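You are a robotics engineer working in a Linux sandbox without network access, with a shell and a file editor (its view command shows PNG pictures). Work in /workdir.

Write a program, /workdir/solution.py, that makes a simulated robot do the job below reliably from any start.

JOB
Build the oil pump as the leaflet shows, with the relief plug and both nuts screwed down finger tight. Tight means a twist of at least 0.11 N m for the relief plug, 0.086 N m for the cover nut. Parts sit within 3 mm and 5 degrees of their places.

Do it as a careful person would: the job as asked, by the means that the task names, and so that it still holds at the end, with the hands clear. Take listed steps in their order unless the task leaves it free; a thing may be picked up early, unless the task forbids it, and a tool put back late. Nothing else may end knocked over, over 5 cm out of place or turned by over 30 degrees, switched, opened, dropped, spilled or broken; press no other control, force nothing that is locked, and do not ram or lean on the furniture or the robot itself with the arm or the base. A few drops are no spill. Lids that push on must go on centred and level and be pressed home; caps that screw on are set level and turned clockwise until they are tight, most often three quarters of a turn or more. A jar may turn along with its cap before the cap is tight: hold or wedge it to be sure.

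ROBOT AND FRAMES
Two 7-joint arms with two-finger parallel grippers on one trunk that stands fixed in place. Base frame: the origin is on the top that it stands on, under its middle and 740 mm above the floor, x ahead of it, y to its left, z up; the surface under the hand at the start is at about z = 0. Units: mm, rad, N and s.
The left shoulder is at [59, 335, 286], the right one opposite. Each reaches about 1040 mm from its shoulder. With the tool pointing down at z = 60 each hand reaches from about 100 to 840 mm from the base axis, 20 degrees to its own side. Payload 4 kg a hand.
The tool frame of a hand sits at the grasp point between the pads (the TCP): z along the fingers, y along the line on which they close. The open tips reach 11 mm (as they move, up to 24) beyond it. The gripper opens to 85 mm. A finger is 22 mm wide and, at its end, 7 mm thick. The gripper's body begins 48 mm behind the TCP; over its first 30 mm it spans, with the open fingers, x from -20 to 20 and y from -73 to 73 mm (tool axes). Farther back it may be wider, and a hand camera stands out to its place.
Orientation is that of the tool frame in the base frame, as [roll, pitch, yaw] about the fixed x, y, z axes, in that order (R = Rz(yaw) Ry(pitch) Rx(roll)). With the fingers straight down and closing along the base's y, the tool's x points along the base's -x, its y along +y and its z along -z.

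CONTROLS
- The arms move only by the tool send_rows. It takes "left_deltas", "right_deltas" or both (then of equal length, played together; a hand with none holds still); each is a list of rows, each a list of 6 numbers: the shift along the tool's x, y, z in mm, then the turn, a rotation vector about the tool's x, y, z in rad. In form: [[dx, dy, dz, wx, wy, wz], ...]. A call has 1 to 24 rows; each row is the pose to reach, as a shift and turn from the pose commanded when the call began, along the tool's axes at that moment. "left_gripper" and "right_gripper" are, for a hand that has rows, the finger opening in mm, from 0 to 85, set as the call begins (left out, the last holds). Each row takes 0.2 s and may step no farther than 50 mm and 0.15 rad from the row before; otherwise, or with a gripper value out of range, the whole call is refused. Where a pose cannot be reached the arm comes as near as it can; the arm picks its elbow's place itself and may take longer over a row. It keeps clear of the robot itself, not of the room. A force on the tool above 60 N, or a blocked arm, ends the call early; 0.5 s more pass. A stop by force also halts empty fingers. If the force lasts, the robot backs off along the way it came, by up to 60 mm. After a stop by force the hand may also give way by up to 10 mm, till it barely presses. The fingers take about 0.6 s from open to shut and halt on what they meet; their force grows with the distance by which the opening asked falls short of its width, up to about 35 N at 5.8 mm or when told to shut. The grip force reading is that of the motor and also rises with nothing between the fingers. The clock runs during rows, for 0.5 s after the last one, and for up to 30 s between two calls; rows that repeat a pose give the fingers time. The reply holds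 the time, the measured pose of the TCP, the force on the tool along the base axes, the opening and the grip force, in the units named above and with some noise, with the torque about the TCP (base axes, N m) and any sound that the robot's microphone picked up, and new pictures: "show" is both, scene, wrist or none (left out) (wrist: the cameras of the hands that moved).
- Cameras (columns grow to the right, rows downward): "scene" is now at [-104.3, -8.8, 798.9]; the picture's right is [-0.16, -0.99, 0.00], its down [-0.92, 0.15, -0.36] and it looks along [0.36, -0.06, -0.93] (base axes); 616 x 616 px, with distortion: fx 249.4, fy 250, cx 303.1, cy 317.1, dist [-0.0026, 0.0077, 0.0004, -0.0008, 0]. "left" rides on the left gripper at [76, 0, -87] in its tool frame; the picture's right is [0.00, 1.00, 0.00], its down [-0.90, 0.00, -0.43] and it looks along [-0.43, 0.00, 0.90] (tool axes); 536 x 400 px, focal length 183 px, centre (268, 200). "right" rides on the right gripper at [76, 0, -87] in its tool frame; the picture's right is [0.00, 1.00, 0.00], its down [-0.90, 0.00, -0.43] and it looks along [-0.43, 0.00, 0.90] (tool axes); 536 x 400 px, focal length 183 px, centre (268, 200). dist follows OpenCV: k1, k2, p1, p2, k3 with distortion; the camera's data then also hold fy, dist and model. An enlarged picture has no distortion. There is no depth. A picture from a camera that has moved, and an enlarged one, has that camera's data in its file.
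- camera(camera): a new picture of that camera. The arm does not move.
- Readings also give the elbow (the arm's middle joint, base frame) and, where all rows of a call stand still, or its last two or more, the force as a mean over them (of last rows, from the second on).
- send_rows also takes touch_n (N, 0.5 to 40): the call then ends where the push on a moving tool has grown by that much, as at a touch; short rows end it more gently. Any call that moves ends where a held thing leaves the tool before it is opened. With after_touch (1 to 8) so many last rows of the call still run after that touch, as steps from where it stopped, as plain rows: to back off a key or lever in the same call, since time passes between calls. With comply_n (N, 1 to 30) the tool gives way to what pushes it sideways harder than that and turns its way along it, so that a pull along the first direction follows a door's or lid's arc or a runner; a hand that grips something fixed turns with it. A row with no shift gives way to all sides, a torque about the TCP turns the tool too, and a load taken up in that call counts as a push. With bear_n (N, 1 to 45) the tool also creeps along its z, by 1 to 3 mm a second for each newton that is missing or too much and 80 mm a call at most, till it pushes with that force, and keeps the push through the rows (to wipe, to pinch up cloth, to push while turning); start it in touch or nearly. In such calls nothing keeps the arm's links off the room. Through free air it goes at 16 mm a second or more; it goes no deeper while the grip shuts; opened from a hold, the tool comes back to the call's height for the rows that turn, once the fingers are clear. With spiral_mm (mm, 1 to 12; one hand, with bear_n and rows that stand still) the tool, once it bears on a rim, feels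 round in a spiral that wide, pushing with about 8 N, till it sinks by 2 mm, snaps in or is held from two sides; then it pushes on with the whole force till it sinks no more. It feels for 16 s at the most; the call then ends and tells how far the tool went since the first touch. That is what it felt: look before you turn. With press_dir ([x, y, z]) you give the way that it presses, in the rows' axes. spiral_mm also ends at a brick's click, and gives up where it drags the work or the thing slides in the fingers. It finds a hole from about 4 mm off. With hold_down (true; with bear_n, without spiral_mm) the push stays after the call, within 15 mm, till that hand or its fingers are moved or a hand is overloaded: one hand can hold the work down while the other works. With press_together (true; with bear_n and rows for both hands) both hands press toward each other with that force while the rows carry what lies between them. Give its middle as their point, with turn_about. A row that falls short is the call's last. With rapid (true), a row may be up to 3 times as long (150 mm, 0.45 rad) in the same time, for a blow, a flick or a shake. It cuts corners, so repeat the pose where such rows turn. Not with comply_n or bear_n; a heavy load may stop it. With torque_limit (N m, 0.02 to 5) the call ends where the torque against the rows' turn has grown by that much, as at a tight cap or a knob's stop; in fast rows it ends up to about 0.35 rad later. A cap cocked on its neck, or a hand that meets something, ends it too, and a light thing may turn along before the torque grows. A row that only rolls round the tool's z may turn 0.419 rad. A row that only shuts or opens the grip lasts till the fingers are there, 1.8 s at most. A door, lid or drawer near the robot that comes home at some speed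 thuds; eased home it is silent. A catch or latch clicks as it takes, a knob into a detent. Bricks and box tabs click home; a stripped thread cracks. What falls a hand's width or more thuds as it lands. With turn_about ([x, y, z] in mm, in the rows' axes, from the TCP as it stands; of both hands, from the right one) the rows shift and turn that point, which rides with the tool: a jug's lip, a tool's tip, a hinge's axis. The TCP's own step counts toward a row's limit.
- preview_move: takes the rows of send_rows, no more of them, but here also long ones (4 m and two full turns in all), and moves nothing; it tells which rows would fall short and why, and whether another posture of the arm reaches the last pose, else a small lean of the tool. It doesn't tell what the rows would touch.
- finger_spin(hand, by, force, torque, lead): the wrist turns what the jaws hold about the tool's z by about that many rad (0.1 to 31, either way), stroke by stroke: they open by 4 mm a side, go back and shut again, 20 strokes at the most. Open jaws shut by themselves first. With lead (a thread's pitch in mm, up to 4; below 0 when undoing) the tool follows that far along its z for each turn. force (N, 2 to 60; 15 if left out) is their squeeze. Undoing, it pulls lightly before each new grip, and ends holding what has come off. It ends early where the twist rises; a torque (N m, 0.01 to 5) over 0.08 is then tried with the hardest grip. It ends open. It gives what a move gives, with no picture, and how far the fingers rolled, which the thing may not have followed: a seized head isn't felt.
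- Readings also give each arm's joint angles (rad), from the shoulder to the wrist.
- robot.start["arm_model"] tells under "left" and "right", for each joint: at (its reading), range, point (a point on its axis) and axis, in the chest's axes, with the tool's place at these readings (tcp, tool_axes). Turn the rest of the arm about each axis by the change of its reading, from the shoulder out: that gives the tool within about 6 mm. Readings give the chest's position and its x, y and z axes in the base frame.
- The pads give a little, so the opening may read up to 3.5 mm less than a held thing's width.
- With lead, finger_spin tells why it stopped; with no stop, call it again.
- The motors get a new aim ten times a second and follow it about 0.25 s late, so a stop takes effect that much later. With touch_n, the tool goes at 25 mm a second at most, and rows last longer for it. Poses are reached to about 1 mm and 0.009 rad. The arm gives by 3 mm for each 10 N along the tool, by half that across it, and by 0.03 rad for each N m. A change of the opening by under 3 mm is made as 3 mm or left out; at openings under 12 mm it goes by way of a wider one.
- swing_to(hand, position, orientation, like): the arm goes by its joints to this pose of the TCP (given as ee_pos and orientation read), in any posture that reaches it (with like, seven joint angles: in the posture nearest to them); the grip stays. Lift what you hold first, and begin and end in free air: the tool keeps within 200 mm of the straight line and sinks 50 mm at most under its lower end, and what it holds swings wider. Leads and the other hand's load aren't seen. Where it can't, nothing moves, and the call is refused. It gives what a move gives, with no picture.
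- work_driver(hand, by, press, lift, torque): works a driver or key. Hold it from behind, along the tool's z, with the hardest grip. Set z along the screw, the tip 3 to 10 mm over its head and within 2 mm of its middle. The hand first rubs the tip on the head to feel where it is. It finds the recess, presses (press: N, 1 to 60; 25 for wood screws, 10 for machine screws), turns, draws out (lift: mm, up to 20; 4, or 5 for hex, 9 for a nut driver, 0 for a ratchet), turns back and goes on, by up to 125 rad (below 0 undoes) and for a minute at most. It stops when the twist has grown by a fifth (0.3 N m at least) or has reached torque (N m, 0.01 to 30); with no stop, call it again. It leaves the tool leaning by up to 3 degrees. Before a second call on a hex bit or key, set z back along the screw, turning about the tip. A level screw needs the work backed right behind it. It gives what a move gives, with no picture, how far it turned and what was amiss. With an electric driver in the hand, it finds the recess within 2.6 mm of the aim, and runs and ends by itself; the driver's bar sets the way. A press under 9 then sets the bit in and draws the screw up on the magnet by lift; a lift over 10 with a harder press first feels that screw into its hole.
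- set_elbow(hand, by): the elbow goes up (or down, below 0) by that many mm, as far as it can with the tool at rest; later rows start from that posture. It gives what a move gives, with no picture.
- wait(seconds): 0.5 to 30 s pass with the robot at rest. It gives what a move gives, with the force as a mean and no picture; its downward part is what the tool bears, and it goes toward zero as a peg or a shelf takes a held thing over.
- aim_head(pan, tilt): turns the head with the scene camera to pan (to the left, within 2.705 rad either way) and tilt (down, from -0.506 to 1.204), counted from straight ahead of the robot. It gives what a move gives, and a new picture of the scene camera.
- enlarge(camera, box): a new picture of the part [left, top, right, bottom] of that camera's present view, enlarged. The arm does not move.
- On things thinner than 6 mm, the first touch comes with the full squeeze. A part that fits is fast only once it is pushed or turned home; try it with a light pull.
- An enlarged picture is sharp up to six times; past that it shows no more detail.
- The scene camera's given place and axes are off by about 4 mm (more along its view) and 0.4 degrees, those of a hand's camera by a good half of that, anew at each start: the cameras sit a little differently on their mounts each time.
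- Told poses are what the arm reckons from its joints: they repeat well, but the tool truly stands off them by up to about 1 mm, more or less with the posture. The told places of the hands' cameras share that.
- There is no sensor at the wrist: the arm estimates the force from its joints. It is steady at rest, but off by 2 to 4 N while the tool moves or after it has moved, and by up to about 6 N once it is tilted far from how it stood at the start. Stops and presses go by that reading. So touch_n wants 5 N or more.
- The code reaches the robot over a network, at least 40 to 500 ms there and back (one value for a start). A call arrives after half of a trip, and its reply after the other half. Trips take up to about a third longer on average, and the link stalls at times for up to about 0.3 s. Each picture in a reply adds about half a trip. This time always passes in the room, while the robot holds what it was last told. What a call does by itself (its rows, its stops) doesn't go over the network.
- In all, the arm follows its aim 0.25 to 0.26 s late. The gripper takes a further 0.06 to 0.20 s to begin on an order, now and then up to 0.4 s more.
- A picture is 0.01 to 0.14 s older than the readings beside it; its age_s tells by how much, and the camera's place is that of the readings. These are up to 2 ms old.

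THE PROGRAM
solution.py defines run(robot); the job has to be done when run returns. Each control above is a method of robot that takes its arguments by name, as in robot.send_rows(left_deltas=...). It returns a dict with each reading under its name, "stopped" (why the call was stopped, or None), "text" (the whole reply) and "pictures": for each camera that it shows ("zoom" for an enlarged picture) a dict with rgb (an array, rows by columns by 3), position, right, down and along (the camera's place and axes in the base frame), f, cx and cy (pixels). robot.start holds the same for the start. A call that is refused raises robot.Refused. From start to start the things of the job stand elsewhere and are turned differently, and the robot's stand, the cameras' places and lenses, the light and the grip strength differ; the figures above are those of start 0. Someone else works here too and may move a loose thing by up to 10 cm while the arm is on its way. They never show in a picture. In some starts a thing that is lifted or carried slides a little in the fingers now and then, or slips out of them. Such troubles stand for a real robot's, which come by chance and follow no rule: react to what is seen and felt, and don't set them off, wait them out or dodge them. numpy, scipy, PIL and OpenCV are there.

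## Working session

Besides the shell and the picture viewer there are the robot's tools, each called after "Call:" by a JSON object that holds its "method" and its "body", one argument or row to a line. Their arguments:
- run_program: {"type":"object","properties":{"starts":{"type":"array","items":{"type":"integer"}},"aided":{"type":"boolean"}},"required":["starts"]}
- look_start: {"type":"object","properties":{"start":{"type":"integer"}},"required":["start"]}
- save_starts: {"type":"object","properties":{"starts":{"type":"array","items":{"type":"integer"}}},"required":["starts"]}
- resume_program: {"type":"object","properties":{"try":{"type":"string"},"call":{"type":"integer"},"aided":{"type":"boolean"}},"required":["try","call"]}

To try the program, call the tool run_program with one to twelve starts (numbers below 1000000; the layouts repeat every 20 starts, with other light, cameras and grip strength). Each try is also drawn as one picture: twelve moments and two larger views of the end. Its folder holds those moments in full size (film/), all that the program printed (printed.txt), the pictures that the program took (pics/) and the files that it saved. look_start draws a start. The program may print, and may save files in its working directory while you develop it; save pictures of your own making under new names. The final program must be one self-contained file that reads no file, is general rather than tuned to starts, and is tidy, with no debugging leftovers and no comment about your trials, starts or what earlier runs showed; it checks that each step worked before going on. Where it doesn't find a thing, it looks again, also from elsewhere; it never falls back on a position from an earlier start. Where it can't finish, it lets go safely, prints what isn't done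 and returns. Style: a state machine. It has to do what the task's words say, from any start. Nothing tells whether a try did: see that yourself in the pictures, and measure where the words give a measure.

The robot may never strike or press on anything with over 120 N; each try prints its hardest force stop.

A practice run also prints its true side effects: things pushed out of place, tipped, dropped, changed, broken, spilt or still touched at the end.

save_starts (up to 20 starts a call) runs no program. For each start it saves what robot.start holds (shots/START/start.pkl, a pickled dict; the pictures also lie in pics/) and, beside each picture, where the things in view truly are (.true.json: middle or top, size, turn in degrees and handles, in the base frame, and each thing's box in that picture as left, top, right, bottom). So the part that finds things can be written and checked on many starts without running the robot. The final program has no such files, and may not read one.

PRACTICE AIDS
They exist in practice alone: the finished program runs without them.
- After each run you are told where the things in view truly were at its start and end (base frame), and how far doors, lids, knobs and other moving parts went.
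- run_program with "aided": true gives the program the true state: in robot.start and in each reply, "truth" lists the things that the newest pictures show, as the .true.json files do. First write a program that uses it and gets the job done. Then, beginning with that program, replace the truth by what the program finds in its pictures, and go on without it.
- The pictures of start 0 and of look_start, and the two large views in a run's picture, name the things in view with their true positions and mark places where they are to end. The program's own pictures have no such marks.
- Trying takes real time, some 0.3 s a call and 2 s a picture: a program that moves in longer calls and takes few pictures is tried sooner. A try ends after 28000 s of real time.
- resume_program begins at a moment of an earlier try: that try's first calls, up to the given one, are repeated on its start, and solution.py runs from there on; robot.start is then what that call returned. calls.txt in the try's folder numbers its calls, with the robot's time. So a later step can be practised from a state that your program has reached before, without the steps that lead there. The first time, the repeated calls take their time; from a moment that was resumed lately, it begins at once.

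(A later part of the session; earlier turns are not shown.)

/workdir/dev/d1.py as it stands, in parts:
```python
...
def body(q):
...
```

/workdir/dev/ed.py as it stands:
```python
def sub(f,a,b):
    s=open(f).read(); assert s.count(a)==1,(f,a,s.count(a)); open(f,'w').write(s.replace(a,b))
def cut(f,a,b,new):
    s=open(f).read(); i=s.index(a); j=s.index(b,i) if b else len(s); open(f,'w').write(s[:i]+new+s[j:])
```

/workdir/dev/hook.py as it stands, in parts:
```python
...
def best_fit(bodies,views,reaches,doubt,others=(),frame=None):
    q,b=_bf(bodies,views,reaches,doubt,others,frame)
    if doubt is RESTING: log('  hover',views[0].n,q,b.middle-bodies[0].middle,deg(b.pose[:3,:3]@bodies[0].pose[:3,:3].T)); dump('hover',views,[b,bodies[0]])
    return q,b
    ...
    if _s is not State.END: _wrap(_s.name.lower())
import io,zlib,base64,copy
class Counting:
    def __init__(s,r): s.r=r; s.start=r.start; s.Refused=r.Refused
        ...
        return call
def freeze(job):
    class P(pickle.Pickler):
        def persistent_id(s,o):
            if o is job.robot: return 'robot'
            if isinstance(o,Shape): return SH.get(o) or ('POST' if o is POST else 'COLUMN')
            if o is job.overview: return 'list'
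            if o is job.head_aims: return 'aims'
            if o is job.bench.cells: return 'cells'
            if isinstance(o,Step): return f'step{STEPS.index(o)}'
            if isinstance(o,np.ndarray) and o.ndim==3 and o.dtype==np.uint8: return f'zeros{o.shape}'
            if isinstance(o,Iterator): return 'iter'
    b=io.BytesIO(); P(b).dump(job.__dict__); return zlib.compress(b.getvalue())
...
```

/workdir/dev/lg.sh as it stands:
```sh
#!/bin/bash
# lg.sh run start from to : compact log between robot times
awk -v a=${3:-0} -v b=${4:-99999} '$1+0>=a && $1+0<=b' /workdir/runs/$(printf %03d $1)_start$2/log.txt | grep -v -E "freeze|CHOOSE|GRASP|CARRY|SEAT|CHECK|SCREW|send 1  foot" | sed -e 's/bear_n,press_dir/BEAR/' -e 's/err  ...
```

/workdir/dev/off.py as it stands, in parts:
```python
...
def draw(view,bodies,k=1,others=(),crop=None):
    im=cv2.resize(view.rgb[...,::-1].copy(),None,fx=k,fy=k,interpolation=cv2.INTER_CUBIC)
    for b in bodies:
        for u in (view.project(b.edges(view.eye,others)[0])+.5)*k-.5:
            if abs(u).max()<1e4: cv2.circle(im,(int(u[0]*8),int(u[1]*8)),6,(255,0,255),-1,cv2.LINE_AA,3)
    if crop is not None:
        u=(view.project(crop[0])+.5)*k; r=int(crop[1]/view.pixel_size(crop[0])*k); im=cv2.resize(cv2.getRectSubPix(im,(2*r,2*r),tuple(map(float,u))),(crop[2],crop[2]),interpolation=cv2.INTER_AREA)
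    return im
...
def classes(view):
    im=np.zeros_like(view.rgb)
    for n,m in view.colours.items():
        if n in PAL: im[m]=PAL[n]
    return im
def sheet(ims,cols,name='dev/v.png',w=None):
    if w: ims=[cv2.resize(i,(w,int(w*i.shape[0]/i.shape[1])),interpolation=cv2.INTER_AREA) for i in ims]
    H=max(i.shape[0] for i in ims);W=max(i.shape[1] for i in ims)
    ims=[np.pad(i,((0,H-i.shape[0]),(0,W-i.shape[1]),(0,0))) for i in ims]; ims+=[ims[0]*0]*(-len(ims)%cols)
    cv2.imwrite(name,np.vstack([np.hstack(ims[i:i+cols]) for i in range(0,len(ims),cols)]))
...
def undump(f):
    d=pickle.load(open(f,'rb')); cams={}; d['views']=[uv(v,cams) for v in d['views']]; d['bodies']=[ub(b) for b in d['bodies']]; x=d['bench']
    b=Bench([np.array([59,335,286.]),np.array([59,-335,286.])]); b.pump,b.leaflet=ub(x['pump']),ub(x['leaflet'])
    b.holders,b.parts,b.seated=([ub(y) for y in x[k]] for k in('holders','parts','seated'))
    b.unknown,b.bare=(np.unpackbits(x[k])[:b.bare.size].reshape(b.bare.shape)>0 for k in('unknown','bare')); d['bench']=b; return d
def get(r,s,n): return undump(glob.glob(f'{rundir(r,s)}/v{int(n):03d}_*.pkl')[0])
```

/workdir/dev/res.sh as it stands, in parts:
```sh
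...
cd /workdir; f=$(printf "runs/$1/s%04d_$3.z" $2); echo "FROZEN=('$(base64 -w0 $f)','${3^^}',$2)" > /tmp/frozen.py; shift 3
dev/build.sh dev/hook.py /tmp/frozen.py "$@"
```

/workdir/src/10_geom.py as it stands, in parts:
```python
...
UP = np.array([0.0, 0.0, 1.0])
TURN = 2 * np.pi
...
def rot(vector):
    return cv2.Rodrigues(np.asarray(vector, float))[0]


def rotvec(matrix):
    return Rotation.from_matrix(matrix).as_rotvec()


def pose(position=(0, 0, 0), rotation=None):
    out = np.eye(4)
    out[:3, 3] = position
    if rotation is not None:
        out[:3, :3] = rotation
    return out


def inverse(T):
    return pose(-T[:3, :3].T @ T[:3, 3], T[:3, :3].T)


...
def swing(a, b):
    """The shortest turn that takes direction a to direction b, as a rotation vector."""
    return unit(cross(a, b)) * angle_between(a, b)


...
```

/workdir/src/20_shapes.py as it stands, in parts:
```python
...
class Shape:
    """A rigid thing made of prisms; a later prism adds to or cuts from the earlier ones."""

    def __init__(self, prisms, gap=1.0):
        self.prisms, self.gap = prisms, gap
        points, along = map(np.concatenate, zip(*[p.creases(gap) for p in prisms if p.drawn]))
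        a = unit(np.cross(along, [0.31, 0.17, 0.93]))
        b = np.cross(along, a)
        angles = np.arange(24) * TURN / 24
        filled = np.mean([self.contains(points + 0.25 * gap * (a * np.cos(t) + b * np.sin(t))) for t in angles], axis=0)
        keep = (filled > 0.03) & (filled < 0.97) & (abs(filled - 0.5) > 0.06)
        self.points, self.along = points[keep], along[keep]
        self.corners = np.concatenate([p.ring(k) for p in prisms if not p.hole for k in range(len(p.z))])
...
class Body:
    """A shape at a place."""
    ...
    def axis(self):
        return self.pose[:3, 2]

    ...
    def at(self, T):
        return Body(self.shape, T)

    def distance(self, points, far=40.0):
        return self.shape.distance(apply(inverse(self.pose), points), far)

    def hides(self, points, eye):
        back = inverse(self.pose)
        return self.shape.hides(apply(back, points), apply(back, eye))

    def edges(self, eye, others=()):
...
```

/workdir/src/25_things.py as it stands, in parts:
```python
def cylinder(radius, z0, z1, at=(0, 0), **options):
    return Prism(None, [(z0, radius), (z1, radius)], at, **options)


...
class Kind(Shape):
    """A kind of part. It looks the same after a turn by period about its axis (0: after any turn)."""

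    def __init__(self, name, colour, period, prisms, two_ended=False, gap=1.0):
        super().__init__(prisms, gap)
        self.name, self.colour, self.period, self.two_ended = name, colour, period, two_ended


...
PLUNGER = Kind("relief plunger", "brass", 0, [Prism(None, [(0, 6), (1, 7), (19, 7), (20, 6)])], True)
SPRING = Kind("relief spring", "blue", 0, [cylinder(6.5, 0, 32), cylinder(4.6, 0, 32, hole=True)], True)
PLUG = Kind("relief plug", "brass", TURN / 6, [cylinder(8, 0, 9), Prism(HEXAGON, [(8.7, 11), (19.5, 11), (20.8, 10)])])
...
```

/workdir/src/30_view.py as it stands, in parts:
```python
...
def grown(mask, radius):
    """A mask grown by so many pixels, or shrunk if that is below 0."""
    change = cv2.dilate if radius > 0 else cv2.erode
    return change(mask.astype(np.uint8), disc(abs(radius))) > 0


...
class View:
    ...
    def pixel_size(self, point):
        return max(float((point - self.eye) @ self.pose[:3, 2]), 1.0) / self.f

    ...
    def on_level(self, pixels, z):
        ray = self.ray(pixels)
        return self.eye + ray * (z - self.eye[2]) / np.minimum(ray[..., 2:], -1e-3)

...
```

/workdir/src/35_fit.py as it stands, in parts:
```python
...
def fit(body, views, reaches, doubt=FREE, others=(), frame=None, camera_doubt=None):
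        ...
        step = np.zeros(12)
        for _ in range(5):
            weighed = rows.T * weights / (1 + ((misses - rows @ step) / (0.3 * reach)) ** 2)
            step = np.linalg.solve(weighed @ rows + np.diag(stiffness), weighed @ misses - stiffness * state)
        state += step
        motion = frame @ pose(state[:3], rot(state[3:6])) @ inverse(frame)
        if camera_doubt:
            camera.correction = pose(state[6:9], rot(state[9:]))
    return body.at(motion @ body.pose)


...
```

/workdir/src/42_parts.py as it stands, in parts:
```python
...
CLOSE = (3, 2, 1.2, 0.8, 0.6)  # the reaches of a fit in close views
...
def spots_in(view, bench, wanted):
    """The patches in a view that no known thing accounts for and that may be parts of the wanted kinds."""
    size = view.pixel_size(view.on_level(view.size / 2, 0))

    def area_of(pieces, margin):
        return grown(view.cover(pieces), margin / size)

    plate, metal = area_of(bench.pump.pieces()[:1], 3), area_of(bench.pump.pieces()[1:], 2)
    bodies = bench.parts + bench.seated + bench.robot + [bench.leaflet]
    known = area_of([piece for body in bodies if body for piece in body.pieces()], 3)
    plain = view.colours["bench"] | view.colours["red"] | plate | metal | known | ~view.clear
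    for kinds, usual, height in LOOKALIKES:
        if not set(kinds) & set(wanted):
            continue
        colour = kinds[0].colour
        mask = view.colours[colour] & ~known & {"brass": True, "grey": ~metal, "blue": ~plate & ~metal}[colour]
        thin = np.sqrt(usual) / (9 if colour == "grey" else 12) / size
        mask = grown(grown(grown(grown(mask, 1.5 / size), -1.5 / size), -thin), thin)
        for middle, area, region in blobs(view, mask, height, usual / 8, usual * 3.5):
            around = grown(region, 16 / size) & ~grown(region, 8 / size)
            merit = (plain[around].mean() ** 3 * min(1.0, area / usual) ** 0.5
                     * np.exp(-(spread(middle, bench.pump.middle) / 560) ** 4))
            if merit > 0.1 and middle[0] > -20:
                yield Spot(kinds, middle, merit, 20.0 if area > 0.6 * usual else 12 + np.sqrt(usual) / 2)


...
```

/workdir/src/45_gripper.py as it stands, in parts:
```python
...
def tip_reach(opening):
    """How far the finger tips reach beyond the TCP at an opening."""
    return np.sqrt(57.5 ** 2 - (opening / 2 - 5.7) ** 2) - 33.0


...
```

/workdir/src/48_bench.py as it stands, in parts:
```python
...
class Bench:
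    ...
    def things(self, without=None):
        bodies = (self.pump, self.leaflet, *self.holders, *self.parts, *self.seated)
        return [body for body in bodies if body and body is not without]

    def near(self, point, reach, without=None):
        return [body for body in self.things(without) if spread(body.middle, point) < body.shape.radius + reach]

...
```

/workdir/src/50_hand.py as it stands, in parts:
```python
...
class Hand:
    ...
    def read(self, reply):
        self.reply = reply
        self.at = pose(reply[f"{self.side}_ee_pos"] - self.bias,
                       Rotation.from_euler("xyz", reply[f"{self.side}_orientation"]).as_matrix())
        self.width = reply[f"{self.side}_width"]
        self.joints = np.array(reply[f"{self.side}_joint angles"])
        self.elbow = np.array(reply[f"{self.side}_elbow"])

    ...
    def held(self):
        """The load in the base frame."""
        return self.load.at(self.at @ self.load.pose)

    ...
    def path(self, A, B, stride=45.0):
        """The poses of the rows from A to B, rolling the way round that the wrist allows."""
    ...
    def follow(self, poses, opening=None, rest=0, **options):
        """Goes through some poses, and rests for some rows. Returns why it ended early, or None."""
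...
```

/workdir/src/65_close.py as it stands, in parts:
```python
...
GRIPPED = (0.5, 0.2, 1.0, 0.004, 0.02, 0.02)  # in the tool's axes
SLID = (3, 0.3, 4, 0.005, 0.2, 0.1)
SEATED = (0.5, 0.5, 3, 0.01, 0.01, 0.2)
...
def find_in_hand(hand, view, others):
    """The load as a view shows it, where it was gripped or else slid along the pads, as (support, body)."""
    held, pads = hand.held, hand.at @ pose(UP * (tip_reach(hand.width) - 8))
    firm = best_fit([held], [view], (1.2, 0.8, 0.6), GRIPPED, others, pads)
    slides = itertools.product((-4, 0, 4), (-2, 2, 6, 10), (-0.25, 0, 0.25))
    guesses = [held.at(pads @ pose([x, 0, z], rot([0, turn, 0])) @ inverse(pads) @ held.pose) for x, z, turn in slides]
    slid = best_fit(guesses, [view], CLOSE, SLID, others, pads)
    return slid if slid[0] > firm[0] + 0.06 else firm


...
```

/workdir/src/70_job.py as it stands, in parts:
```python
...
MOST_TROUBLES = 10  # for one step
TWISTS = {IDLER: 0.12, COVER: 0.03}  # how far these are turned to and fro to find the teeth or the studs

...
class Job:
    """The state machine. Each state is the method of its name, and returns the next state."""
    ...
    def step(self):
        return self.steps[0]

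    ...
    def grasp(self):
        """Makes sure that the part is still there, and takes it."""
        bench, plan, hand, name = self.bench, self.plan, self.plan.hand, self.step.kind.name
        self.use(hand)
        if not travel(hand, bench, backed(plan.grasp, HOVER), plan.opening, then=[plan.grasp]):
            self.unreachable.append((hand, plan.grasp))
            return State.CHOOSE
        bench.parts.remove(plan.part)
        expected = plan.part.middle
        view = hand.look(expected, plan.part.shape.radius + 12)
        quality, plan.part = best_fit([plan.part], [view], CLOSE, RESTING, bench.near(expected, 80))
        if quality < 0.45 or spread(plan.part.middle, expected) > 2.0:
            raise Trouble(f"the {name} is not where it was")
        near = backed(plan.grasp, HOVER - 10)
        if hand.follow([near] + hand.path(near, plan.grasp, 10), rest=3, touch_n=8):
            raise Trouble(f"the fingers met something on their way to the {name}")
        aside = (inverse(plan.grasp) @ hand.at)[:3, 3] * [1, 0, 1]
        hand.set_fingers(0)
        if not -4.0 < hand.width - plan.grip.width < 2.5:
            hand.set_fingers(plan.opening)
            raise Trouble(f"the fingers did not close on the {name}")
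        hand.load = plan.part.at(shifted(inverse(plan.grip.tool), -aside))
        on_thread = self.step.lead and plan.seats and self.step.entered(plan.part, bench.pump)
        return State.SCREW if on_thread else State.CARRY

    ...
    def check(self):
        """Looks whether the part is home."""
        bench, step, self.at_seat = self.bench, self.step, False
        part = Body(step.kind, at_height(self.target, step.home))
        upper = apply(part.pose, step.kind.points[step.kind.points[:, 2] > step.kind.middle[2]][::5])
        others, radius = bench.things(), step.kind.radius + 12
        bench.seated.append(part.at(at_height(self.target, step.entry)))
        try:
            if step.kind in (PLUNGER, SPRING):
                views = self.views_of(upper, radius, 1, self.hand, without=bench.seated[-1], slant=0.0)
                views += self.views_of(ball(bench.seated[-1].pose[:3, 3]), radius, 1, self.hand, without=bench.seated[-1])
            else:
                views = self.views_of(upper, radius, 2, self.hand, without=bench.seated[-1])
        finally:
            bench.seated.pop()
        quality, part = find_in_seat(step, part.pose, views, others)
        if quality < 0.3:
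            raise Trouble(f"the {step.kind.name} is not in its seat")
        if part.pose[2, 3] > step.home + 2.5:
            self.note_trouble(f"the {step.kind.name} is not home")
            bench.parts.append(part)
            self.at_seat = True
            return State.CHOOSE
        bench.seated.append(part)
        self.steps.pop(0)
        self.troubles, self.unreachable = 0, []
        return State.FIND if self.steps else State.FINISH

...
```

View /workdir/dev/v.png

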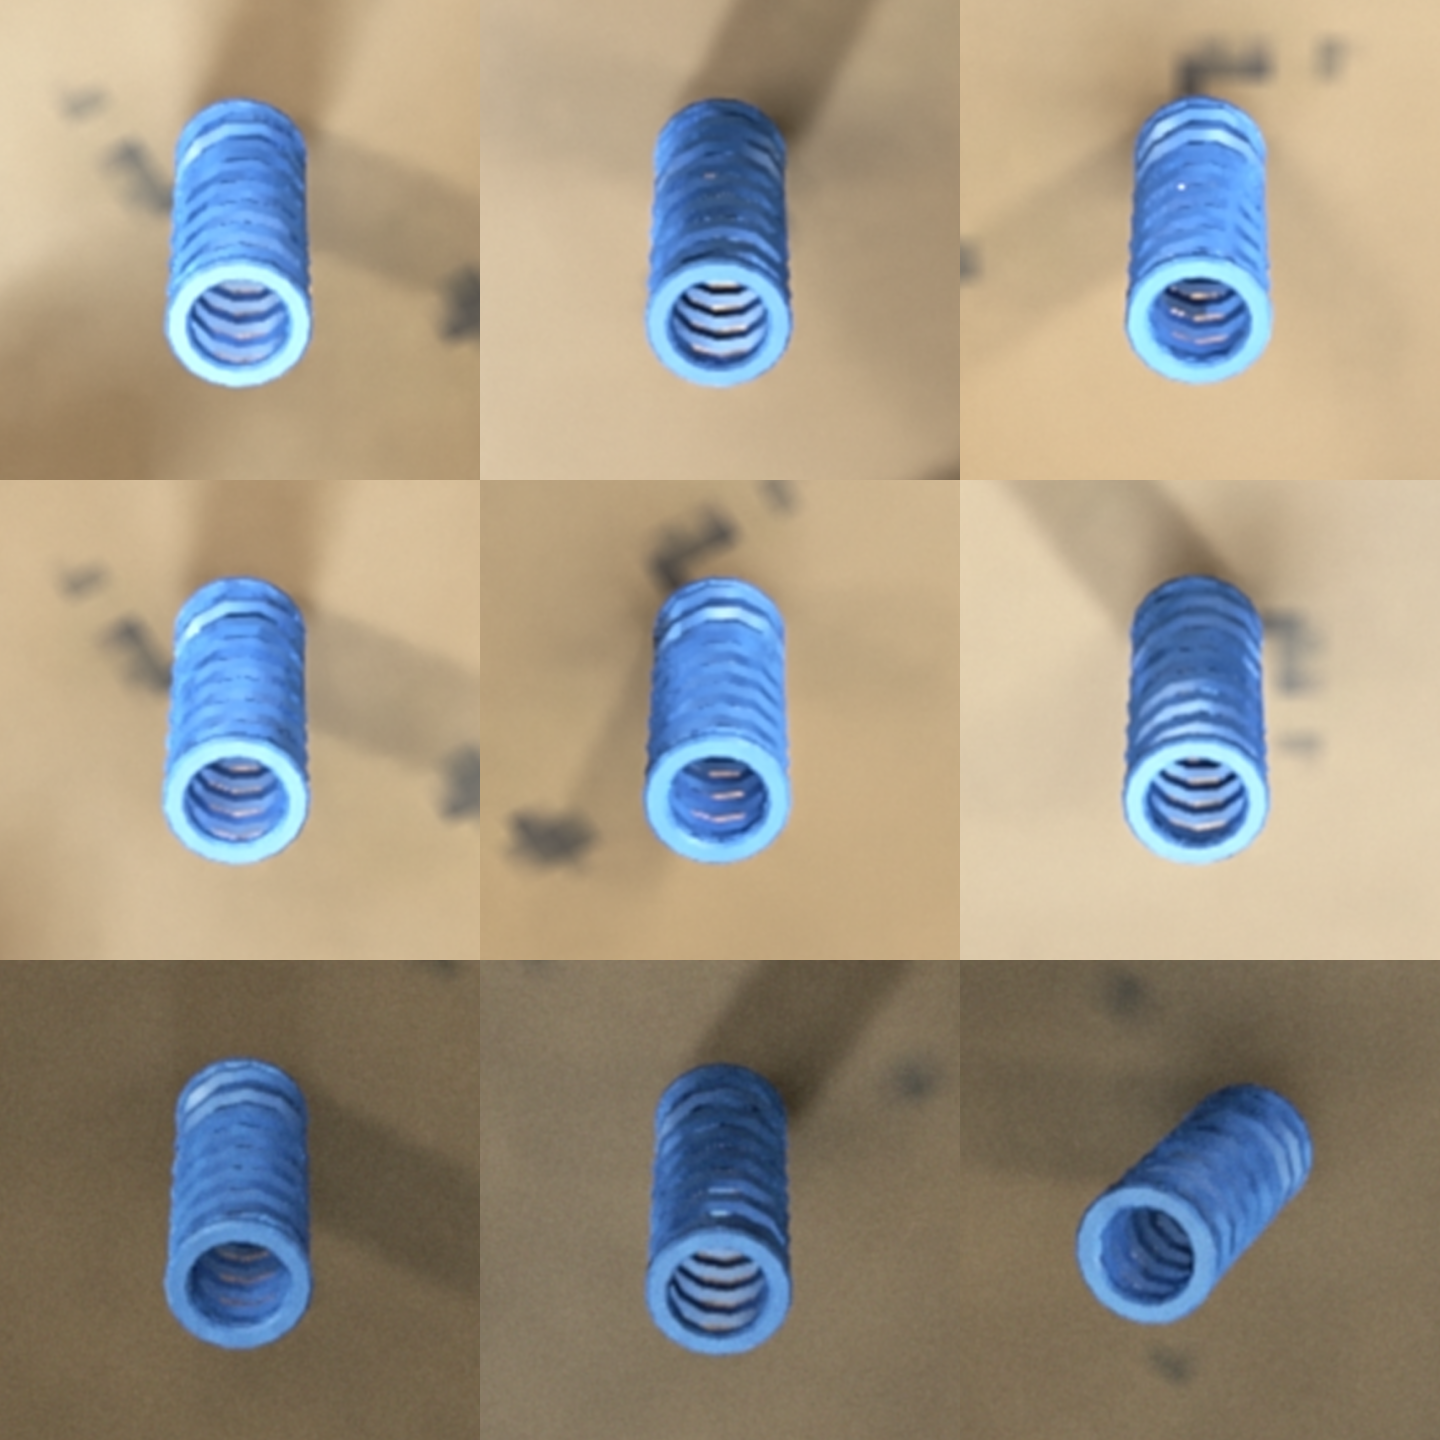

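```bash
cd /workdir && cat > /tmp/e.py <<'E'
exec(open('dev/ed.py').read())
sub('src/25_things.py','[cylinder(6.5, 0, 32), cylinder(4.6, 0, 32, hole=True)]','[cylinder(6.23, 0, 32), cylinder(4.42, 0, 32, hole=True)]')
sub('src/20_shapes.py','''    """A rigid thing made of prisms; a later prism adds to or cuts from the earlier ones."""
''','''    """A rigid thing made of prisms; a later prism adds to or cuts from the earlier ones."""

    period = TURN  # it looks the same after this turn about its z axis (0: after any turn)
''')
sub('src/25_things.py','''    """A kind of part. It looks the same after a turn by period about its axis (0: after any turn)."""''','''    """A kind of part. A two-ended one may go in either way up."""''')
sub('src/20_shapes.py','''        return Body(self.shape, T)
''','''        return Body(self.shape, T)

    def moved(self, motion):
        """The body after a motion. A round one is not turned about its own axis."""
        T = motion @ self.pose
        if not self.shape.period:
            T[:3, :3] = rot(swing(self.axis, T[:3, 2])) @ self.pose[:3, :3]
        return self.at(T)
''')
sub('src/35_fit.py','return body.at(motion @ body.pose)','return body.moved(motion)')
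sub('src/70_job.py','''        if hand.follow([near] + hand.path(near, plan.grasp, 10), rest=3, touch_n=8):''','''        if hand.follow(hand.path(hand.aim, near) + hand.path(near, plan.grasp, 10), rest=3, touch_n=8):''')
E
python3 /tmp/e.py; cat > dev/t21.py <<'E'
exec(open('dev/off.py').read())
for f in sorted(glob.glob(f'runs/{sys.argv[1]}_start*/v*_hand.pkl')):
    d=undump(f); held=d['bodies'][1]; view=d['views'][0]; at=d['at']; others=d['bench'].near(held.middle,80)
    if len(sys.argv)>2 and sys.argv[2] not in held.shape.name: continue
    pads = at @ pose(UP * (tip_reach(d['width']) - 8))
    firm = best_fit([held], [view], (1.2, 0.8, 0.6), GRIPPED, others, pads)
    slides = itertools.product((-4, 0, 4), (-2, 2, 6, 10), (-0.25, 0, 0.25))
    guesses = [held.at(pads @ pose([x, 0, z], rot([0, turn, 0])) @ inverse(pads) @ held.pose) for x, z, turn in slides]
    slid = best_fit(guesses, [view], CLOSE, SLID, others, pads); A=at[:3,:3]
    np.set_printoptions(precision=1,suppress=True)
    print(f[5:22],held.shape.name[-7:],'%.2f %.2f'%(firm[0],slid[0]),(firm[1].middle-held.middle)@A,(slid[1].middle-held.middle)@A,np.degrees(rotvec(slid[1].pose[:3,:3]@held.pose[:3,:3].T))@A)
E
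python3 dev/t21.py 024
```

```text
024_start0/v045_h ve gear 0.71 0.71 [-0.  -0.1 -0. ] [ 0.1 -0.1 -0.3] [ 0.  -0.2  0.1]
024_start0/v049_h er gear 0.78 0.78 [-0.3 -0.2  0.2] [-0.6 -0.2  0.5] [-0.2  0.3  0.1]
024_start0/v053_h plunger 0.72 0.75 [-0.3  0.   0.1] [-1.2  0.1  1.6] [0.3 0.4 0. ]
024_start0/v069_h  spring 0.76 0.76 [ 0.1 -0.2  0.1] [-1.  -0.1  1.8] [ 0.2  1.3 -0. ]
024_start0/v073_h ef plug 0.80 0.81 [-0.4 -0.3  0.2] [-0.5 -0.4  0.4] [-0.2  0.5  0.5]
024_start0/v077_h p cover 0.86 0.86 [ 0.1 -0.2  0.7] [ 0.1 -0.3  0.7] [ 0.1 -0.6 -0.5]
024_start0/v081_h ver nut 0.71 0.72 [-0.3 -0.2  0. ] [-0.9 -0.1  0.9] [ 1.2 -1.   9.7]
024_start0/v085_h ver nut 0.70 0.73 [-0.2 -0.2  0.4] [-2.6 -0.2  3.5] [ 0.  -1.8  0.9]
024_start1/v046_h ve gear 0.66 0.66 [-0.2 -0.4 -0.1] [ 0.2 -0.4 -0.7] [ 0.3 -0.7 -0.1]
024_start1/v050_h er gear 0.68 0.68 [-0.2  0.2  0.2] [-0.3  0.2  0.3] [0.1 0.4 0. ]
024_start1/v054_h plunger 0.69 0.69 [-0.2  0.1  0.3] [-0.4  0.1  0.7] [ 0.  -0.1  0.1]
024_start1/v059_h plunger 0.79 0.79 [ 0.1 -0.2 -0.2] [-0.1 -0.2 -0. ] [ 0.   0.6 -0. ]
024_start1/v063_h  spring 0.76 0.75 [0.1 0.2 0.1] [-2.7  0.2  4.9] [-1.3  3.9  0.4]
024_start1/v064_h  spring 0.76 0.75 [ 0.3  0.1 -0.1] [ 0.7  0.1 -2. ] [ 0.1  4.5 -0.1]
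024_start1/v065_h  spring 0.53 0.73 [-0.4 -0.3  0.1] [ 0.6 -0.3 -3.4] [ 0.9  6.1 -0.4]
024_start1/v066_h  spring 0.71 0.72 [ 0.3 -0.1 -0.2] [ 1.9 -0.1 -4. ] [-0.3  4.7  0.1]
024_start1/v067_h  spring 0.54 0.71 [ 0.2  0.  -0.7] [-1.3  0.  -1.7] [ 0.2 -2.4 -0.3]
024_start1/v068_h  spring 0.64 0.67 [ 0.2  0.1 -0.2] [ 9.9  0.3 -7.1] [-1.  16.5  0.7]
024_start1/v069_h  spring 0.73 0.68 [-0.1 -0.2 -0.2] [ 2.5 -0.3 -1. ] [-0.6 16.6  0.4]
024_start1/v074_h  spring 0.75 0.78 [-0.2 -0.2  0.2] [-1.4 -0.3  2.1] [-0.4  1.8  0.1]
024_start1/v075_h  spring 0.74 0.73 [ 0.5  0.3 -0.2] [-0.   0.3  0.1] [-0.2  3.3  0. ]
024_start1/v085_h ef plug 0.82 0.83 [ 0.1 -0.1  0.6] [-0.2 -0.1  1. ] [ 0.   0.6 -0. ]
024_start1/v089_h p cover 0.83 0.84 [-0.2 -0.2  0.4] [-0.4 -0.2  0.9] [ 0.  -0.5  0. ]
024_start1/v094_h p cover 0.87 0.87 [-0.6  0.1  0.5] [-0.6  0.   0.6] [ 0.1  1.  -0.6]
024_start1/v098_h ver nut 0.72 0.74 [-0.2 -0.   0.1] [-1.1 -0.   1.2] [ 0.1 -1.2 -1.1]
024_start1/v102_h ver nut 0.60 0.61 [-0.2  0.1  0.4] [-2.2  0.1  2.7] [ 0.1 -2.7 -0.5]
024_start7/v045_h ve gear 0.72 0.72 [ 0.1 -0.1  0.1] [ 0.3 -0.1 -0.3] [ 0.  -0.3  0. ]
024_start7/v049_h er gear 0.82 0.82 [ 0.3 -0.2  0.4] [ 0.5 -0.2  0.2] [-0.1  0.2  0.3]
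024_start7/v053_h plunger 0.72 0.74 [ 0.  -0.2  0.1] [-1.  -0.2  1.7] [0.3 0.4 0. ]
024_start7/v057_h  spring 0.70 0.69 [-0.  -0.1 -0.2] [-7.   0.1 13.9] [ 0.1 -2.6 -0. ]
024_start7/v061_h ef plug 0.86 0.87 [-0.1 -0.4  0.5] [-0.4 -0.4  0.9] [ 0.  -0.5  0.1]
024_start7/v070_h p cover 0.86 0.86 [-0.1  0.2  0.4] [-0.1  0.2  0.4] [ 0.1 -0.5 -0.7]
024_start7/v074_h ver nut 0.72 0.73 [-0.1  0.2  0.2] [-1.7  0.3  2.2] [ 0.  -2.2 -0.4]
024_start7/v083_h ver nut 0.86 0.86 [-0.2  0.1  0.2] [-0.5  0.1  0.7] [-0.  -0.6 -0. ]
024_start8/v044_h ve gear 0.71 0.72 [-0.   0.4  0.1] [ 0.2  0.5 -0.2] [-0.2 -0.7  0.5]
024_start8/v048_h er gear 0.74 0.74 [-0.6 -0.3 -0. ] [-0.8 -0.4  0.3] [-0.   0.   0.2]
024_start8/v052_h plunger 0.76 0.78 [-0.1  0.1  0.3] [-0.8  0.1  1.5] [-0.1  0.4 -0. ]
024_start8/v056_h  spring 0.72 0.74 [0.2 0.1 0.5] [ 0.6  0.  -0.1] [-0.2 -0.3 -0. ]
024_start8/v060_h ef plug 0.81 0.87 [ 0.5 -0.   0.1] [-0.3  0.   1.9] [-0.1  0.1 -0.2]
024_start8/v064_h p cover 0.87 0.88 [-0.3  0.2  0.5] [-0.4  0.2  0.6] [ 0.1 -1.1 -0.5]
024_start8/v068_h ver nut 0.79 0.80 [-0.1  0.2  0.2] [-1.5  0.4  2. ] [-0.4 -1.2 -0.8]
024_start8/v072_h ver nut 0.64 0.66 [-0.3  0.2 -0. ] [-0.9  0.4  0.7] [-0.  -1.7 -0.7]
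```

```bash
cd /workdir && cat > /tmp/e.py <<'E'
exec(open('dev/ed.py').read())
sub('src/65_close.py','SLID = (3, 0.3, 4, 0.005, 0.2, 0.1)','SLID = (0.9, 0.3, 5, 0.005, 0.2, 0.1)  # with z along the way that its weight pulls it')
cut('src/65_close.py','    slides = itertools','    return slid if','''    pads = pads @ pose(rotation=rot([0, np.arctan2(-pads[2, 0], -pads[2, 2]), 0]))
    slides = itertools.product(range(-6, 16, 3), (-0.4, -0.2, 0, 0.2, 0.4))
    guesses = [held.at(pads @ pose(UP * way, rot([0, turn, 0])) @ inverse(pads) @ held.pose) for way, turn in slides]
    slid = best_fit(guesses, [view], CLOSE, SLID, others, pads)
''')
sub('src/65_close.py','firm[0] + 0.06','firm[0] + 0.08')
sub('src/70_job.py','''        if part.pose[2, 3] > step.home + 2.5:''','''        if part.pose[2, 3] > step.home + (12 if step.kind in IN_TOWER else 2.5):''')
sub('src/70_job.py','''            if step.kind in (PLUNGER, SPRING):''','''            if step.kind in IN_TOWER:''')
sub('src/70_job.py','''TWISTS = ''','''IN_TOWER = (PLUNGER, SPRING)  # these end deep in the bore, where only their tops show
TWISTS = ''')
sub('dev/t21.py','''    slides = itertools.product((-4, 0, 4), (-2, 2, 6, 10), (-0.25, 0, 0.25))
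    guesses = [held.at(pads @ pose([x, 0, z], rot([0, turn, 0])) @ inverse(pads) @ held.pose) for x, z, turn in slides]
''','''    pads = pads @ pose(rotation=rot([0, np.arctan2(-pads[2, 0], -pads[2, 2]), 0]))
    slides = itertools.product(range(-6, 16, 3), (-0.4, -0.2, 0, 0.2, 0.4))
    guesses = [held.at(pads @ pose(UP * way, rot([0, turn, 0])) @ inverse(pads) @ held.pose) for way, turn in slides]
''')
sub('dev/hook.py','import io,zlib,base64,copy\n','''import io,zlib,base64,copy,sys,types
''')
sub('dev/hook.py','''def freeze(job):
''','''def freeze(job):
    m=sys.modules.setdefault(Job.__module__,types.ModuleType('x'))
    for n in('Hand','Camera','Bench','Body','Plan','Grip','Spot'): setattr(m,n,globals()[n])
''')
E
python3 /tmp/e.py; grep -h freeze runs/024_start1/log.txt | head -2; time python3 dev/t21.py 024 | awk '{print}' | cut -c10-
```

```text
  72.1 freeze failed PicklingError("Can't pickle <class '<run_path>.Hand'>: import of module '<run_path>' failed")
  97.1 freeze failed PicklingError("Can't pickle <class '<run_path>.Hand'>: import of module '<run_path>' failed")
0/v045_h ve gear 0.71 0.71 [-0.  -0.1 -0. ] [ 0.1 -0.1 -0.4] [ 0.  -0.2  0.1]
0/v049_h er gear 0.78 0.78 [-0.3 -0.2  0.2] [-0.5 -0.2  0.4] [-0.2  0.3  0.1]
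0/v053_h plunger 0.72 0.74 [-0.3  0.   0.1] [-0.7  0.   0.8] [0.2 0.1 0. ]
0/v069_h  spring 0.76 0.76 [ 0.1 -0.2  0.1] [-0.2 -0.1  0.6] [ 0.2  0.6 -0. ]
0/v073_h ef plug 0.80 0.82 [-0.4 -0.3  0.2] [-0.6 -0.4  0.5] [-0.   0.5  0.5]
0/v077_h p cover 0.86 0.87 [ 0.1 -0.2  0.7] [ 0.  -0.3  0.9] [ 0.1 -0.3 -0.5]
0/v081_h ver nut 0.71 0.72 [-0.3 -0.2  0. ] [-0.4  0.   0.2] [-0.8 -1.5 10.3]
0/v085_h ver nut 0.70 0.73 [-0.2 -0.2  0.4] [-1.9 -0.2  2.5] [ 0.  -1.9  0.1]
1/v046_h ve gear 0.66 0.66 [-0.2 -0.4 -0.1] [ 0.2 -0.4 -0.7] [ 0.4 -0.8 -0. ]
1/v050_h er gear 0.68 0.68 [-0.2  0.2  0.2] [-0.3  0.2  0.3] [ 0.   0.5 -0. ]
1/v054_h plunger 0.69 0.69 [-0.2  0.1  0.3] [-0.2  0.1  0.4] [-0.1 -0.1  0. ]
1/v059_h plunger 0.79 0.80 [ 0.1 -0.2 -0.2] [ 0.3 -0.1 -0.5] [ 0.1  0.5 -0. ]
1/v063_h  spring 0.76 0.75 [0.1 0.2 0.1] [-0.3  0.3  0.9] [-0.3  1.4  0.1]
1/v064_h  spring 0.76 0.77 [ 0.3  0.1 -0.1] [ 0.3  0.1 -0.1] [ 0.   0.2 -0. ]
1/v065_h  spring 0.53 0.73 [-0.4 -0.3  0.1] [-2.2 -0.3 -2.9] [ 0.2 -2.2 -0. ]
1/v066_h  spring 0.71 0.70 [ 0.3 -0.1 -0.2] [ 0.3 -0.2 -0.1] [0.  0.1 0.1]
1/v067_h  spring 0.54 0.72 [ 0.2  0.  -0.7] [ 1.9 -0.  -2.4] [-0.1  9.5 -0.1]
1/v068_h  spring 0.64 0.68 [ 0.2  0.1 -0.2] [ 3.9  0.1 -2. ] [-0.1 15.3  0. ]
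1/v069_h  spring 0.73 0.72 [-0.1 -0.2 -0.2] [-0.2 -0.2 -0.3] [-0.  -1.7 -0.1]
1/v074_h  spring 0.75 0.77 [-0.2 -0.2  0.2] [-0.6 -0.3  0.8] [-0.1  0.9  0. ]
1/v075_h  spring 0.74 0.77 [ 0.5  0.3 -0.2] [ 0.8  0.3 -0.8] [-0.  -0.2  0. ]
1/v085_h ef plug 0.82 0.83 [ 0.1 -0.1  0.6] [-0.2 -0.1  1. ] [ 0.   0.6 -0. ]
1/v089_h p cover 0.83 0.84 [-0.2 -0.2  0.4] [-0.4 -0.2  0.8] [-0.  -0.5  0. ]
1/v094_h p cover 0.87 0.87 [-0.6  0.1  0.5] [-0.7  0.   0.6] [ 0.1  1.  -0.5]
1/v098_h ver nut 0.72 0.73 [-0.2 -0.   0.1] [-0.5 -0.   0.3] [ 0.1 -1.3 -1. ]
1/v102_h ver nut 0.60 0.61 [-0.2  0.1  0.4] [-1.9  0.1  2.3] [ 0.4 -2.5 -0.5]
7/v045_h ve gear 0.72 0.72 [ 0.1 -0.1  0.1] [ 0.4 -0.1 -0.4] [ 0.  -0.4  0. ]
7/v049_h er gear 0.82 0.82 [ 0.3 -0.2  0.4] [ 0.3 -0.2  0.6] [-0.1  0.4  0.3]
7/v053_h plunger 0.72 0.74 [ 0.  -0.2  0.1] [-0.6 -0.2  1.1] [ 0.2  0.4 -0. ]
7/v057_h  spring 0.70 0.70 [-0.  -0.1 -0.2] [-0.2 -0.1  0.1] [ 0.1 -0.1 -0. ]
7/v061_h ef plug 0.86 0.87 [-0.1 -0.4  0.5] [-0.3 -0.4  0.8] [-0.  -0.4  0.1]
7/v070_h p cover 0.86 0.86 [-0.1  0.2  0.4] [-0.1  0.2  0.4] [ 0.1 -0.5 -0.7]
7/v074_h ver nut 0.72 0.73 [-0.1  0.2  0.2] [-1.   0.3  1.3] [-0.1 -1.2 -0.5]
7/v083_h ver nut 0.86 0.86 [-0.2  0.1  0.2] [-0.7  0.1  1. ] [-0.1 -0.4  0.2]
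8/v044_h ve gear 0.71 0.72 [-0.   0.4  0.1] [ 0.2  0.4 -0.2] [-0.3 -0.6  0.5]
8/v048_h er gear 0.74 0.74 [-0.6 -0.3 -0. ] [-0.9 -0.3  0.4] [0.  0.  0.1]
8/v052_h plunger 0.76 0.78 [-0.1  0.1  0.3] [-0.8  0.1  1.4] [-0.   0.3 -0. ]
8/v056_h  spring 0.72 0.71 [0.2 0.1 0.5] [0.2 0.  0.7] [-0.2  0.  -0. ]
8/v060_h ef plug 0.81 0.87 [ 0.5 -0.   0.1] [-0.2  0.   1.7] [-0.   0.1 -0.1]
8/v064_h p cover 0.87 0.88 [-0.3  0.2  0.5] [-0.4  0.2  0.6] [ 0.1 -1.1 -0.5]
8/v068_h ver nut 0.79 0.81 [-0.1  0.2  0.2] [-1.   0.3  1.4] [-0.2 -0.7 -0.6]
8/v072_h ver nut 0.64 0.65 [-0.3  0.2 -0. ] [-0.8  0.3  0.6] [-0.  -1.5 -0.2]
real	0m19.324s
user	0m19.479s
sys	0m0.048s
```

```bash
cd /workdir && dev/lg.sh 24 0 380 470 200; cat > /tmp/t.py <<'E'
exec(open('dev/off.py').read())
d=get(24,0,57); v=d['views'][0]; print(v.eye, v.pixel_size(v.on_level(v.size/2,0)))
print([(s.kinds[0].name,s.middle,s.merit) for s in spots_in(v,d['bench'],{SPRING})])
sheet([draw(v,d['bench'].things(),1),classes(v)],2)
E
python3 /tmp/t.py
```

```text
 389.6 in seat 54 0.80 [-0.73 -0.17 -1.97] turn [-0.19 0. 2.85] colour 1.00
 389.6 plan left seat spring [440.21 -20.48 16. ] t0 lean 0.00 w 13 27.00 tips 20.00
 395.1 hover 56 0.77 [0.28 0.97 -0.3 ] [-0.04 -0.79 -9.65]
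 395.1 TROUBLE grasp Refused('row 1 steps farther than a row can; nothing moved')
 395.1 RECOVER relief spring left
 402.3 spots 57 []
 402.3 SURVEY relief spring left
 409.2 MAP relief spring None
 409.2 spots 59 [('sprin', 442, -20, 1.0), ('sprin', 442, -20, 1.0)]
 442.2 spot 65 spring [442.07 -20.98 15. ] 0.99 -> spring [440.27 -20.41 16. ] t0 0.63
 442.2 plan right seat spring [440.27 -20.41 16. ] t0 lean 0.00 w 13 27.00 tips 20.00
 453.4 hover 68 0.77 [-0.06 -0.11 -0.31] [-0.73 0.03 4.27]
 457.4 send 8 touch_n at [440.3 -20.11 44.09] w 26.90 F [-0.9 1.4 0.1] 
 462.9 send 13 foot [0.12 65.92 86.09] w 12.50 F [-0.1 -0.1 0.4] 
 462.9 in hand 69 0.75 0.68 shift [-0.33 -0.2 0.62] turn [0.07 -0.31 0. ]
 462.9 pump 0.82 [0.12 0.3 -0. ] [-0.25]
 465.3 send 3 foot [-0.13 65.6 81.17] w 12.50 F [-0.4 -1.1 0.9] 
 468.6 send 12 BEAR foot [-0.54 66.25 59.17] w 12.50 F [-1.6 -1.7 9.5] 
[440.1392374  -19.00896809 300.56646414] 0.880438951783795
[]
```

View /workdir/dev/v.png

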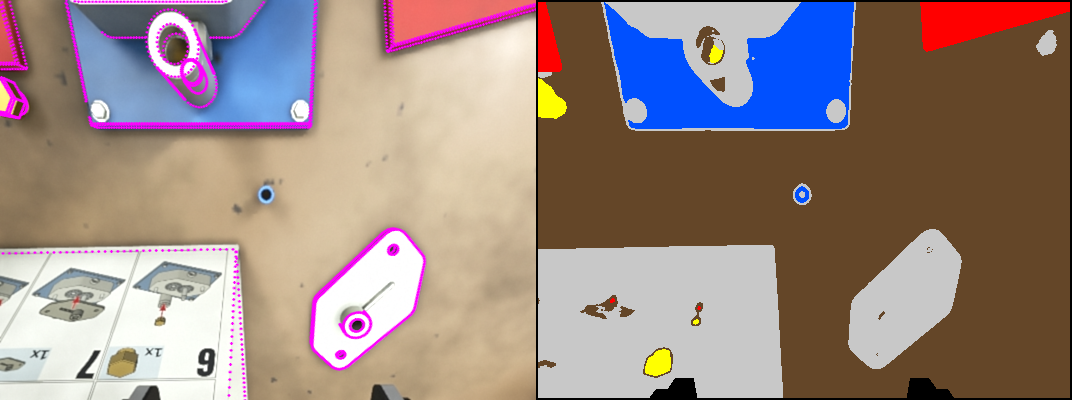

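```bash
cd /workdir && cat > /tmp/e.py <<'E'
exec(open('dev/ed.py').read())
sub('src/42_parts.py','''        mask = grown(grown(grown(grown(mask, 1.5 / size), -1.5 / size), -thin), thin)''','''        gap = (5.0 if SPRING in kinds else 1.5) / size  # seen from its end, the spring is a thin ring
        mask = grown(grown(grown(grown(mask, gap), -gap), -thin), thin)''')
E
python3 /tmp/e.py; python3 /tmp/t.py; awk '$1>=750 && $1<=785' runs/024_start1/log.txt | grep -v freeze | cut -c1-170 | head -50
```

```text
[440.1392374  -19.00896809 300.56646414] 0.880438951783795
[('relief spring', array([440.66834384, -19.94689456,  15.        ]), np.float64(0.539596686694946))]
 775.5   hover 88 0.83 [-0.11  0.39 -0.06] [-0.08  0.2  -0.03]
 778.7    send 8 touch_n at [427.91 247.28  33.3 ] err [ 0.05 -0.66  0.12] [ 0.2   0.09 -0.16] w 40.00 F [-1.5  0.7  2.5] 
 779.8 CARRY pump cover right
 782.5    send 10  foot [-230.44  199.39   14.67] err [ 0.02 -0.59  0.41] [ 0.17 -0.22 -0.29] w 25.90 F [-2.2  3.  -2.7] 
 782.5 SET_DOWN pump cover right
 782.5   in hand 89 0.83 0.75 shift [-0.21 -0.17  0.4 ] turn [ 0.03 -0.89 -0.  ]
 784.8    send 5 touch_n foot [-230.53  199.4     0.54] err [ 0.19 -0.56 -0.16] [ 0.2  -0.08 -0.29] w 25.90 F [-0.3  2.8 -1.6] 
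```

```bash
cd /workdir && grep -v freeze runs/024_start1/log.txt | awk '$1>=735 && $1<=776'  | cut -c1-170 | grep -v -E "CHOOSE|GRASP" | head -30; cat > /tmp/t.py <<'E'
exec(open('dev/off.py').read())
d=get(24,1,86); b=d['bench']; print(b.pump.pose, b.leaflet.middle, [(p.shape.name,p.middle) for p in b.parts])
E
python3 /tmp/t.py; sed -n 1,40p dev/t10.py
```

```text
 741.3   in seat 86 0.90 [ 0.02  0.03 -0.82] turn [ 0.06 -0.    0.13] colour 1.00
 741.3   plan right seat cover [426.52 233.72  14.  ] t0 lean 0.00 w 26 40.00 tips 11.50
 741.3   plan right seat cover [426.52 233.72  14.  ] t0 lean 0.00 w 26 40.00 tips 11.50
 741.3   plan right seat cover [426.52 233.72  14.  ] t0 lean 0.00 w 26 40.00 tips 11.50
 741.3   plan right seat cover [426.52 233.72  14.  ] t0 lean 0.00 w 26 40.00 tips 11.50
 741.3   plan right seat cover [426.52 233.72  14.  ] t0 lean 0.00 w 26 40.00 tips 11.50
 741.3   plan right seat cover [426.52 233.72  14.  ] t0 lean 0.00 w 26 40.00 tips 11.50
 741.3   plan right seat cover [426.52 233.72  14.  ] t0 lean 0.00 w 26 40.00 tips 11.50
 741.3   plan right seat cover [426.52 233.72  14.  ] t0 lean 0.00 w 26 40.00 tips 16.00
 741.3   plan right seat cover [426.52 233.72  14.  ] t0 lean 0.00 w 26 40.00 tips 16.00
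 741.3   plan right seat cover [426.52 233.72  14.  ] t0 lean 0.00 w 26 40.00 tips 16.00
 741.3   plan right seat cover [426.52 233.72  14.  ] t0 lean 0.00 w 26 40.00 tips 16.00
 741.3   plan right seat cover [426.52 233.72  14.  ] t0 lean 0.00 w 26 40.00 tips 17.50
 741.3   plan right seat cover [426.52 233.72  14.  ] t0 lean 0.00 w 26 40.00 tips 17.50
 741.3   plan right seat cover [426.52 233.72  14.  ] t0 lean 0.00 w 26 40.00 tips 17.50
 741.3   plan right seat cover [426.52 233.72  14.  ] t0 lean 0.00 w 26 40.00 tips 17.50
 741.3   plan right seat cover [426.52 233.72  14.  ] t0 lean 0.00 w 26 40.00 tips 17.50
 741.3   plan right seat cover [426.52 233.72  14.  ] t0 lean 0.00 w 26 40.00 tips 10.00
 741.3   plan right seat cover [426.52 233.72  14.  ] t0 lean 0.00 w 26 40.00 tips 10.00
 741.3   plan right seat cover [426.52 233.72  14.  ] t0 lean 0.00 w 26 40.00 tips 11.50
 741.3   plan right STAGE cover [426.52 233.72  14.  ] t0 lean 15.00 w 26 40.00 tips 7.43
 775.5   hover 88 0.83 [-0.11  0.39 -0.06] [-0.08  0.2  -0.03]
[[-1.47274788e-03  9.99998915e-01  1.16882087e-05  2.99686652e+02]
 [-9.99998915e-01 -1.47274783e-03 -3.88628293e-06 -7.01942142e+01]
 [-3.86906493e-06 -1.16939195e-05  1.00000000e+00 -2.42638524e-04]
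 [ 0.00000000e+00  0.00000000e+00  0.00000000e+00  1.00000000e+00]] [ 613.91365581 -231.70205859  132.50207496] [('pump cover', array([426.52119055, 233.71741916,  14.        ])), ('cover nut', array([ 388.8698298 , -209.16423532,    6.        ])), ('cover nut', array([ 320.40530817, -270.63730492,   16.        ]))]
"""planner on true poses"""
exec(open('dev/off.py').read())
np.set_printoptions(precision=0,suppress=True,linewidth=200)
class R: pass
KN={k.name:k for k in KINDS}
def world(s):
    d,c,wide,tiles=survey(s); r=R(); r.start=pickle.load(open(f'shots/{s}/start.pkl','rb'))
    H=[Hand(r,x) for x in('left','right')]
    if s in SETS:
        d,cams,bench=load(s); wide=unpack(d['wide'],cams); bench.parts=[Body(KN[n],T) for n,T in pickle.load(open(f'data/parts{s}.pkl','rb'))]
    else:
        bench=Bench([h.shoulder for h in H]); p=find_pump(wide)[1]; bench.leaflet=find_leaflet(wide,p)[1]; hs=find_holders(tiles,p.middle,[p,bench.leaflet])
        T=p.pose.copy(); T[:2,3]=np.round((T[:2,3]-[0,30])/50)*50+[0,30]; bench.pump=Body(PUMP,pose(T[:3,3],rot(-UP*np.pi/2)))
        tr={tuple(t['centre']):t for t in d['truth']}.values()
        for h in hs:
            t=min((t for t in tr if 'holder' in t['name']),key=lambda t:spread(t['centre'],h.middle)); bench.holders.append(h.at(shifted(h.pose,np.r_[t['centre'][:2]-h.middle[:2],0])))
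        for t in tr:
            if t['name'] in KN:
                k=KN[t['name']]; Rm=rot(UP*np.radians(t['yaw']+30*(k is NUT)))@rot([0,np.radians(t['tilt']),0]); bench.parts.append(settled(Body(k,pose(t['centre']-Rm@k.middle,Rm))))
    bench.take_in(wide)
    return H,bench
def show(p,c,tg):
    T=p.part.pose@p.grip.tool; U=tg@p.grip.tool; A=lambda x:f'{np.degrees(np.arccos(np.clip(x,-1,1))):.0f}'
    return f"{c:.1f} {p.hand.side[0]} tilt {A(-T[2,2])}>{A(-U[2,2])} w{p.grip.width:.0f}+{p.opening-p.grip.width:.0f} z{p.grip.corners[:,2].min():.0f}"+('' if p.seats else f' to {tg[:2,3]} t{A(tg[2,2])}')
if __name__=='__main__':
  for s in map(int,sys.argv[1:]):
    H,bench=world(s); cur=H[1]; o=[]
    for step in STEPS:
        ps=[p for p in bench.parts if p.shape is step.kind]
        if not ps: o.append(step.kind.name+' absent'); continue
        part=ps[0]; t0=time.time(); txt=step.kind.name.split()[-1]
        seaters=[h for h in H if not step.lead or h.strain(bench.pump.pose@pose([*step.at,95],downward(0)),True)<1]
        for rep in range(3):
            c,p=next(plans_for([(h,0 if h is cur else 1) for h in H],seaters,bench,part,step),(99,None))
            if p is None: txt+=' NONE'; break
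            tg=next(p.targets)[1]; txt+=' | '+show(p,c,tg); cur=p.hand; bench.parts.remove(part)
            if p.seats: bench.seated.append(part.at(tg)); break
            Rm=tg[:3,:3]
            if abs(Rm[2,2])>.7: Rm=rot(swing(Rm[:,2],UP*np.sign(Rm[2,2])))@Rm
            part=settled(resting(part.shape,Rm,part.at(tg).middle*[1,1,0])); bench.parts.append(part)
```

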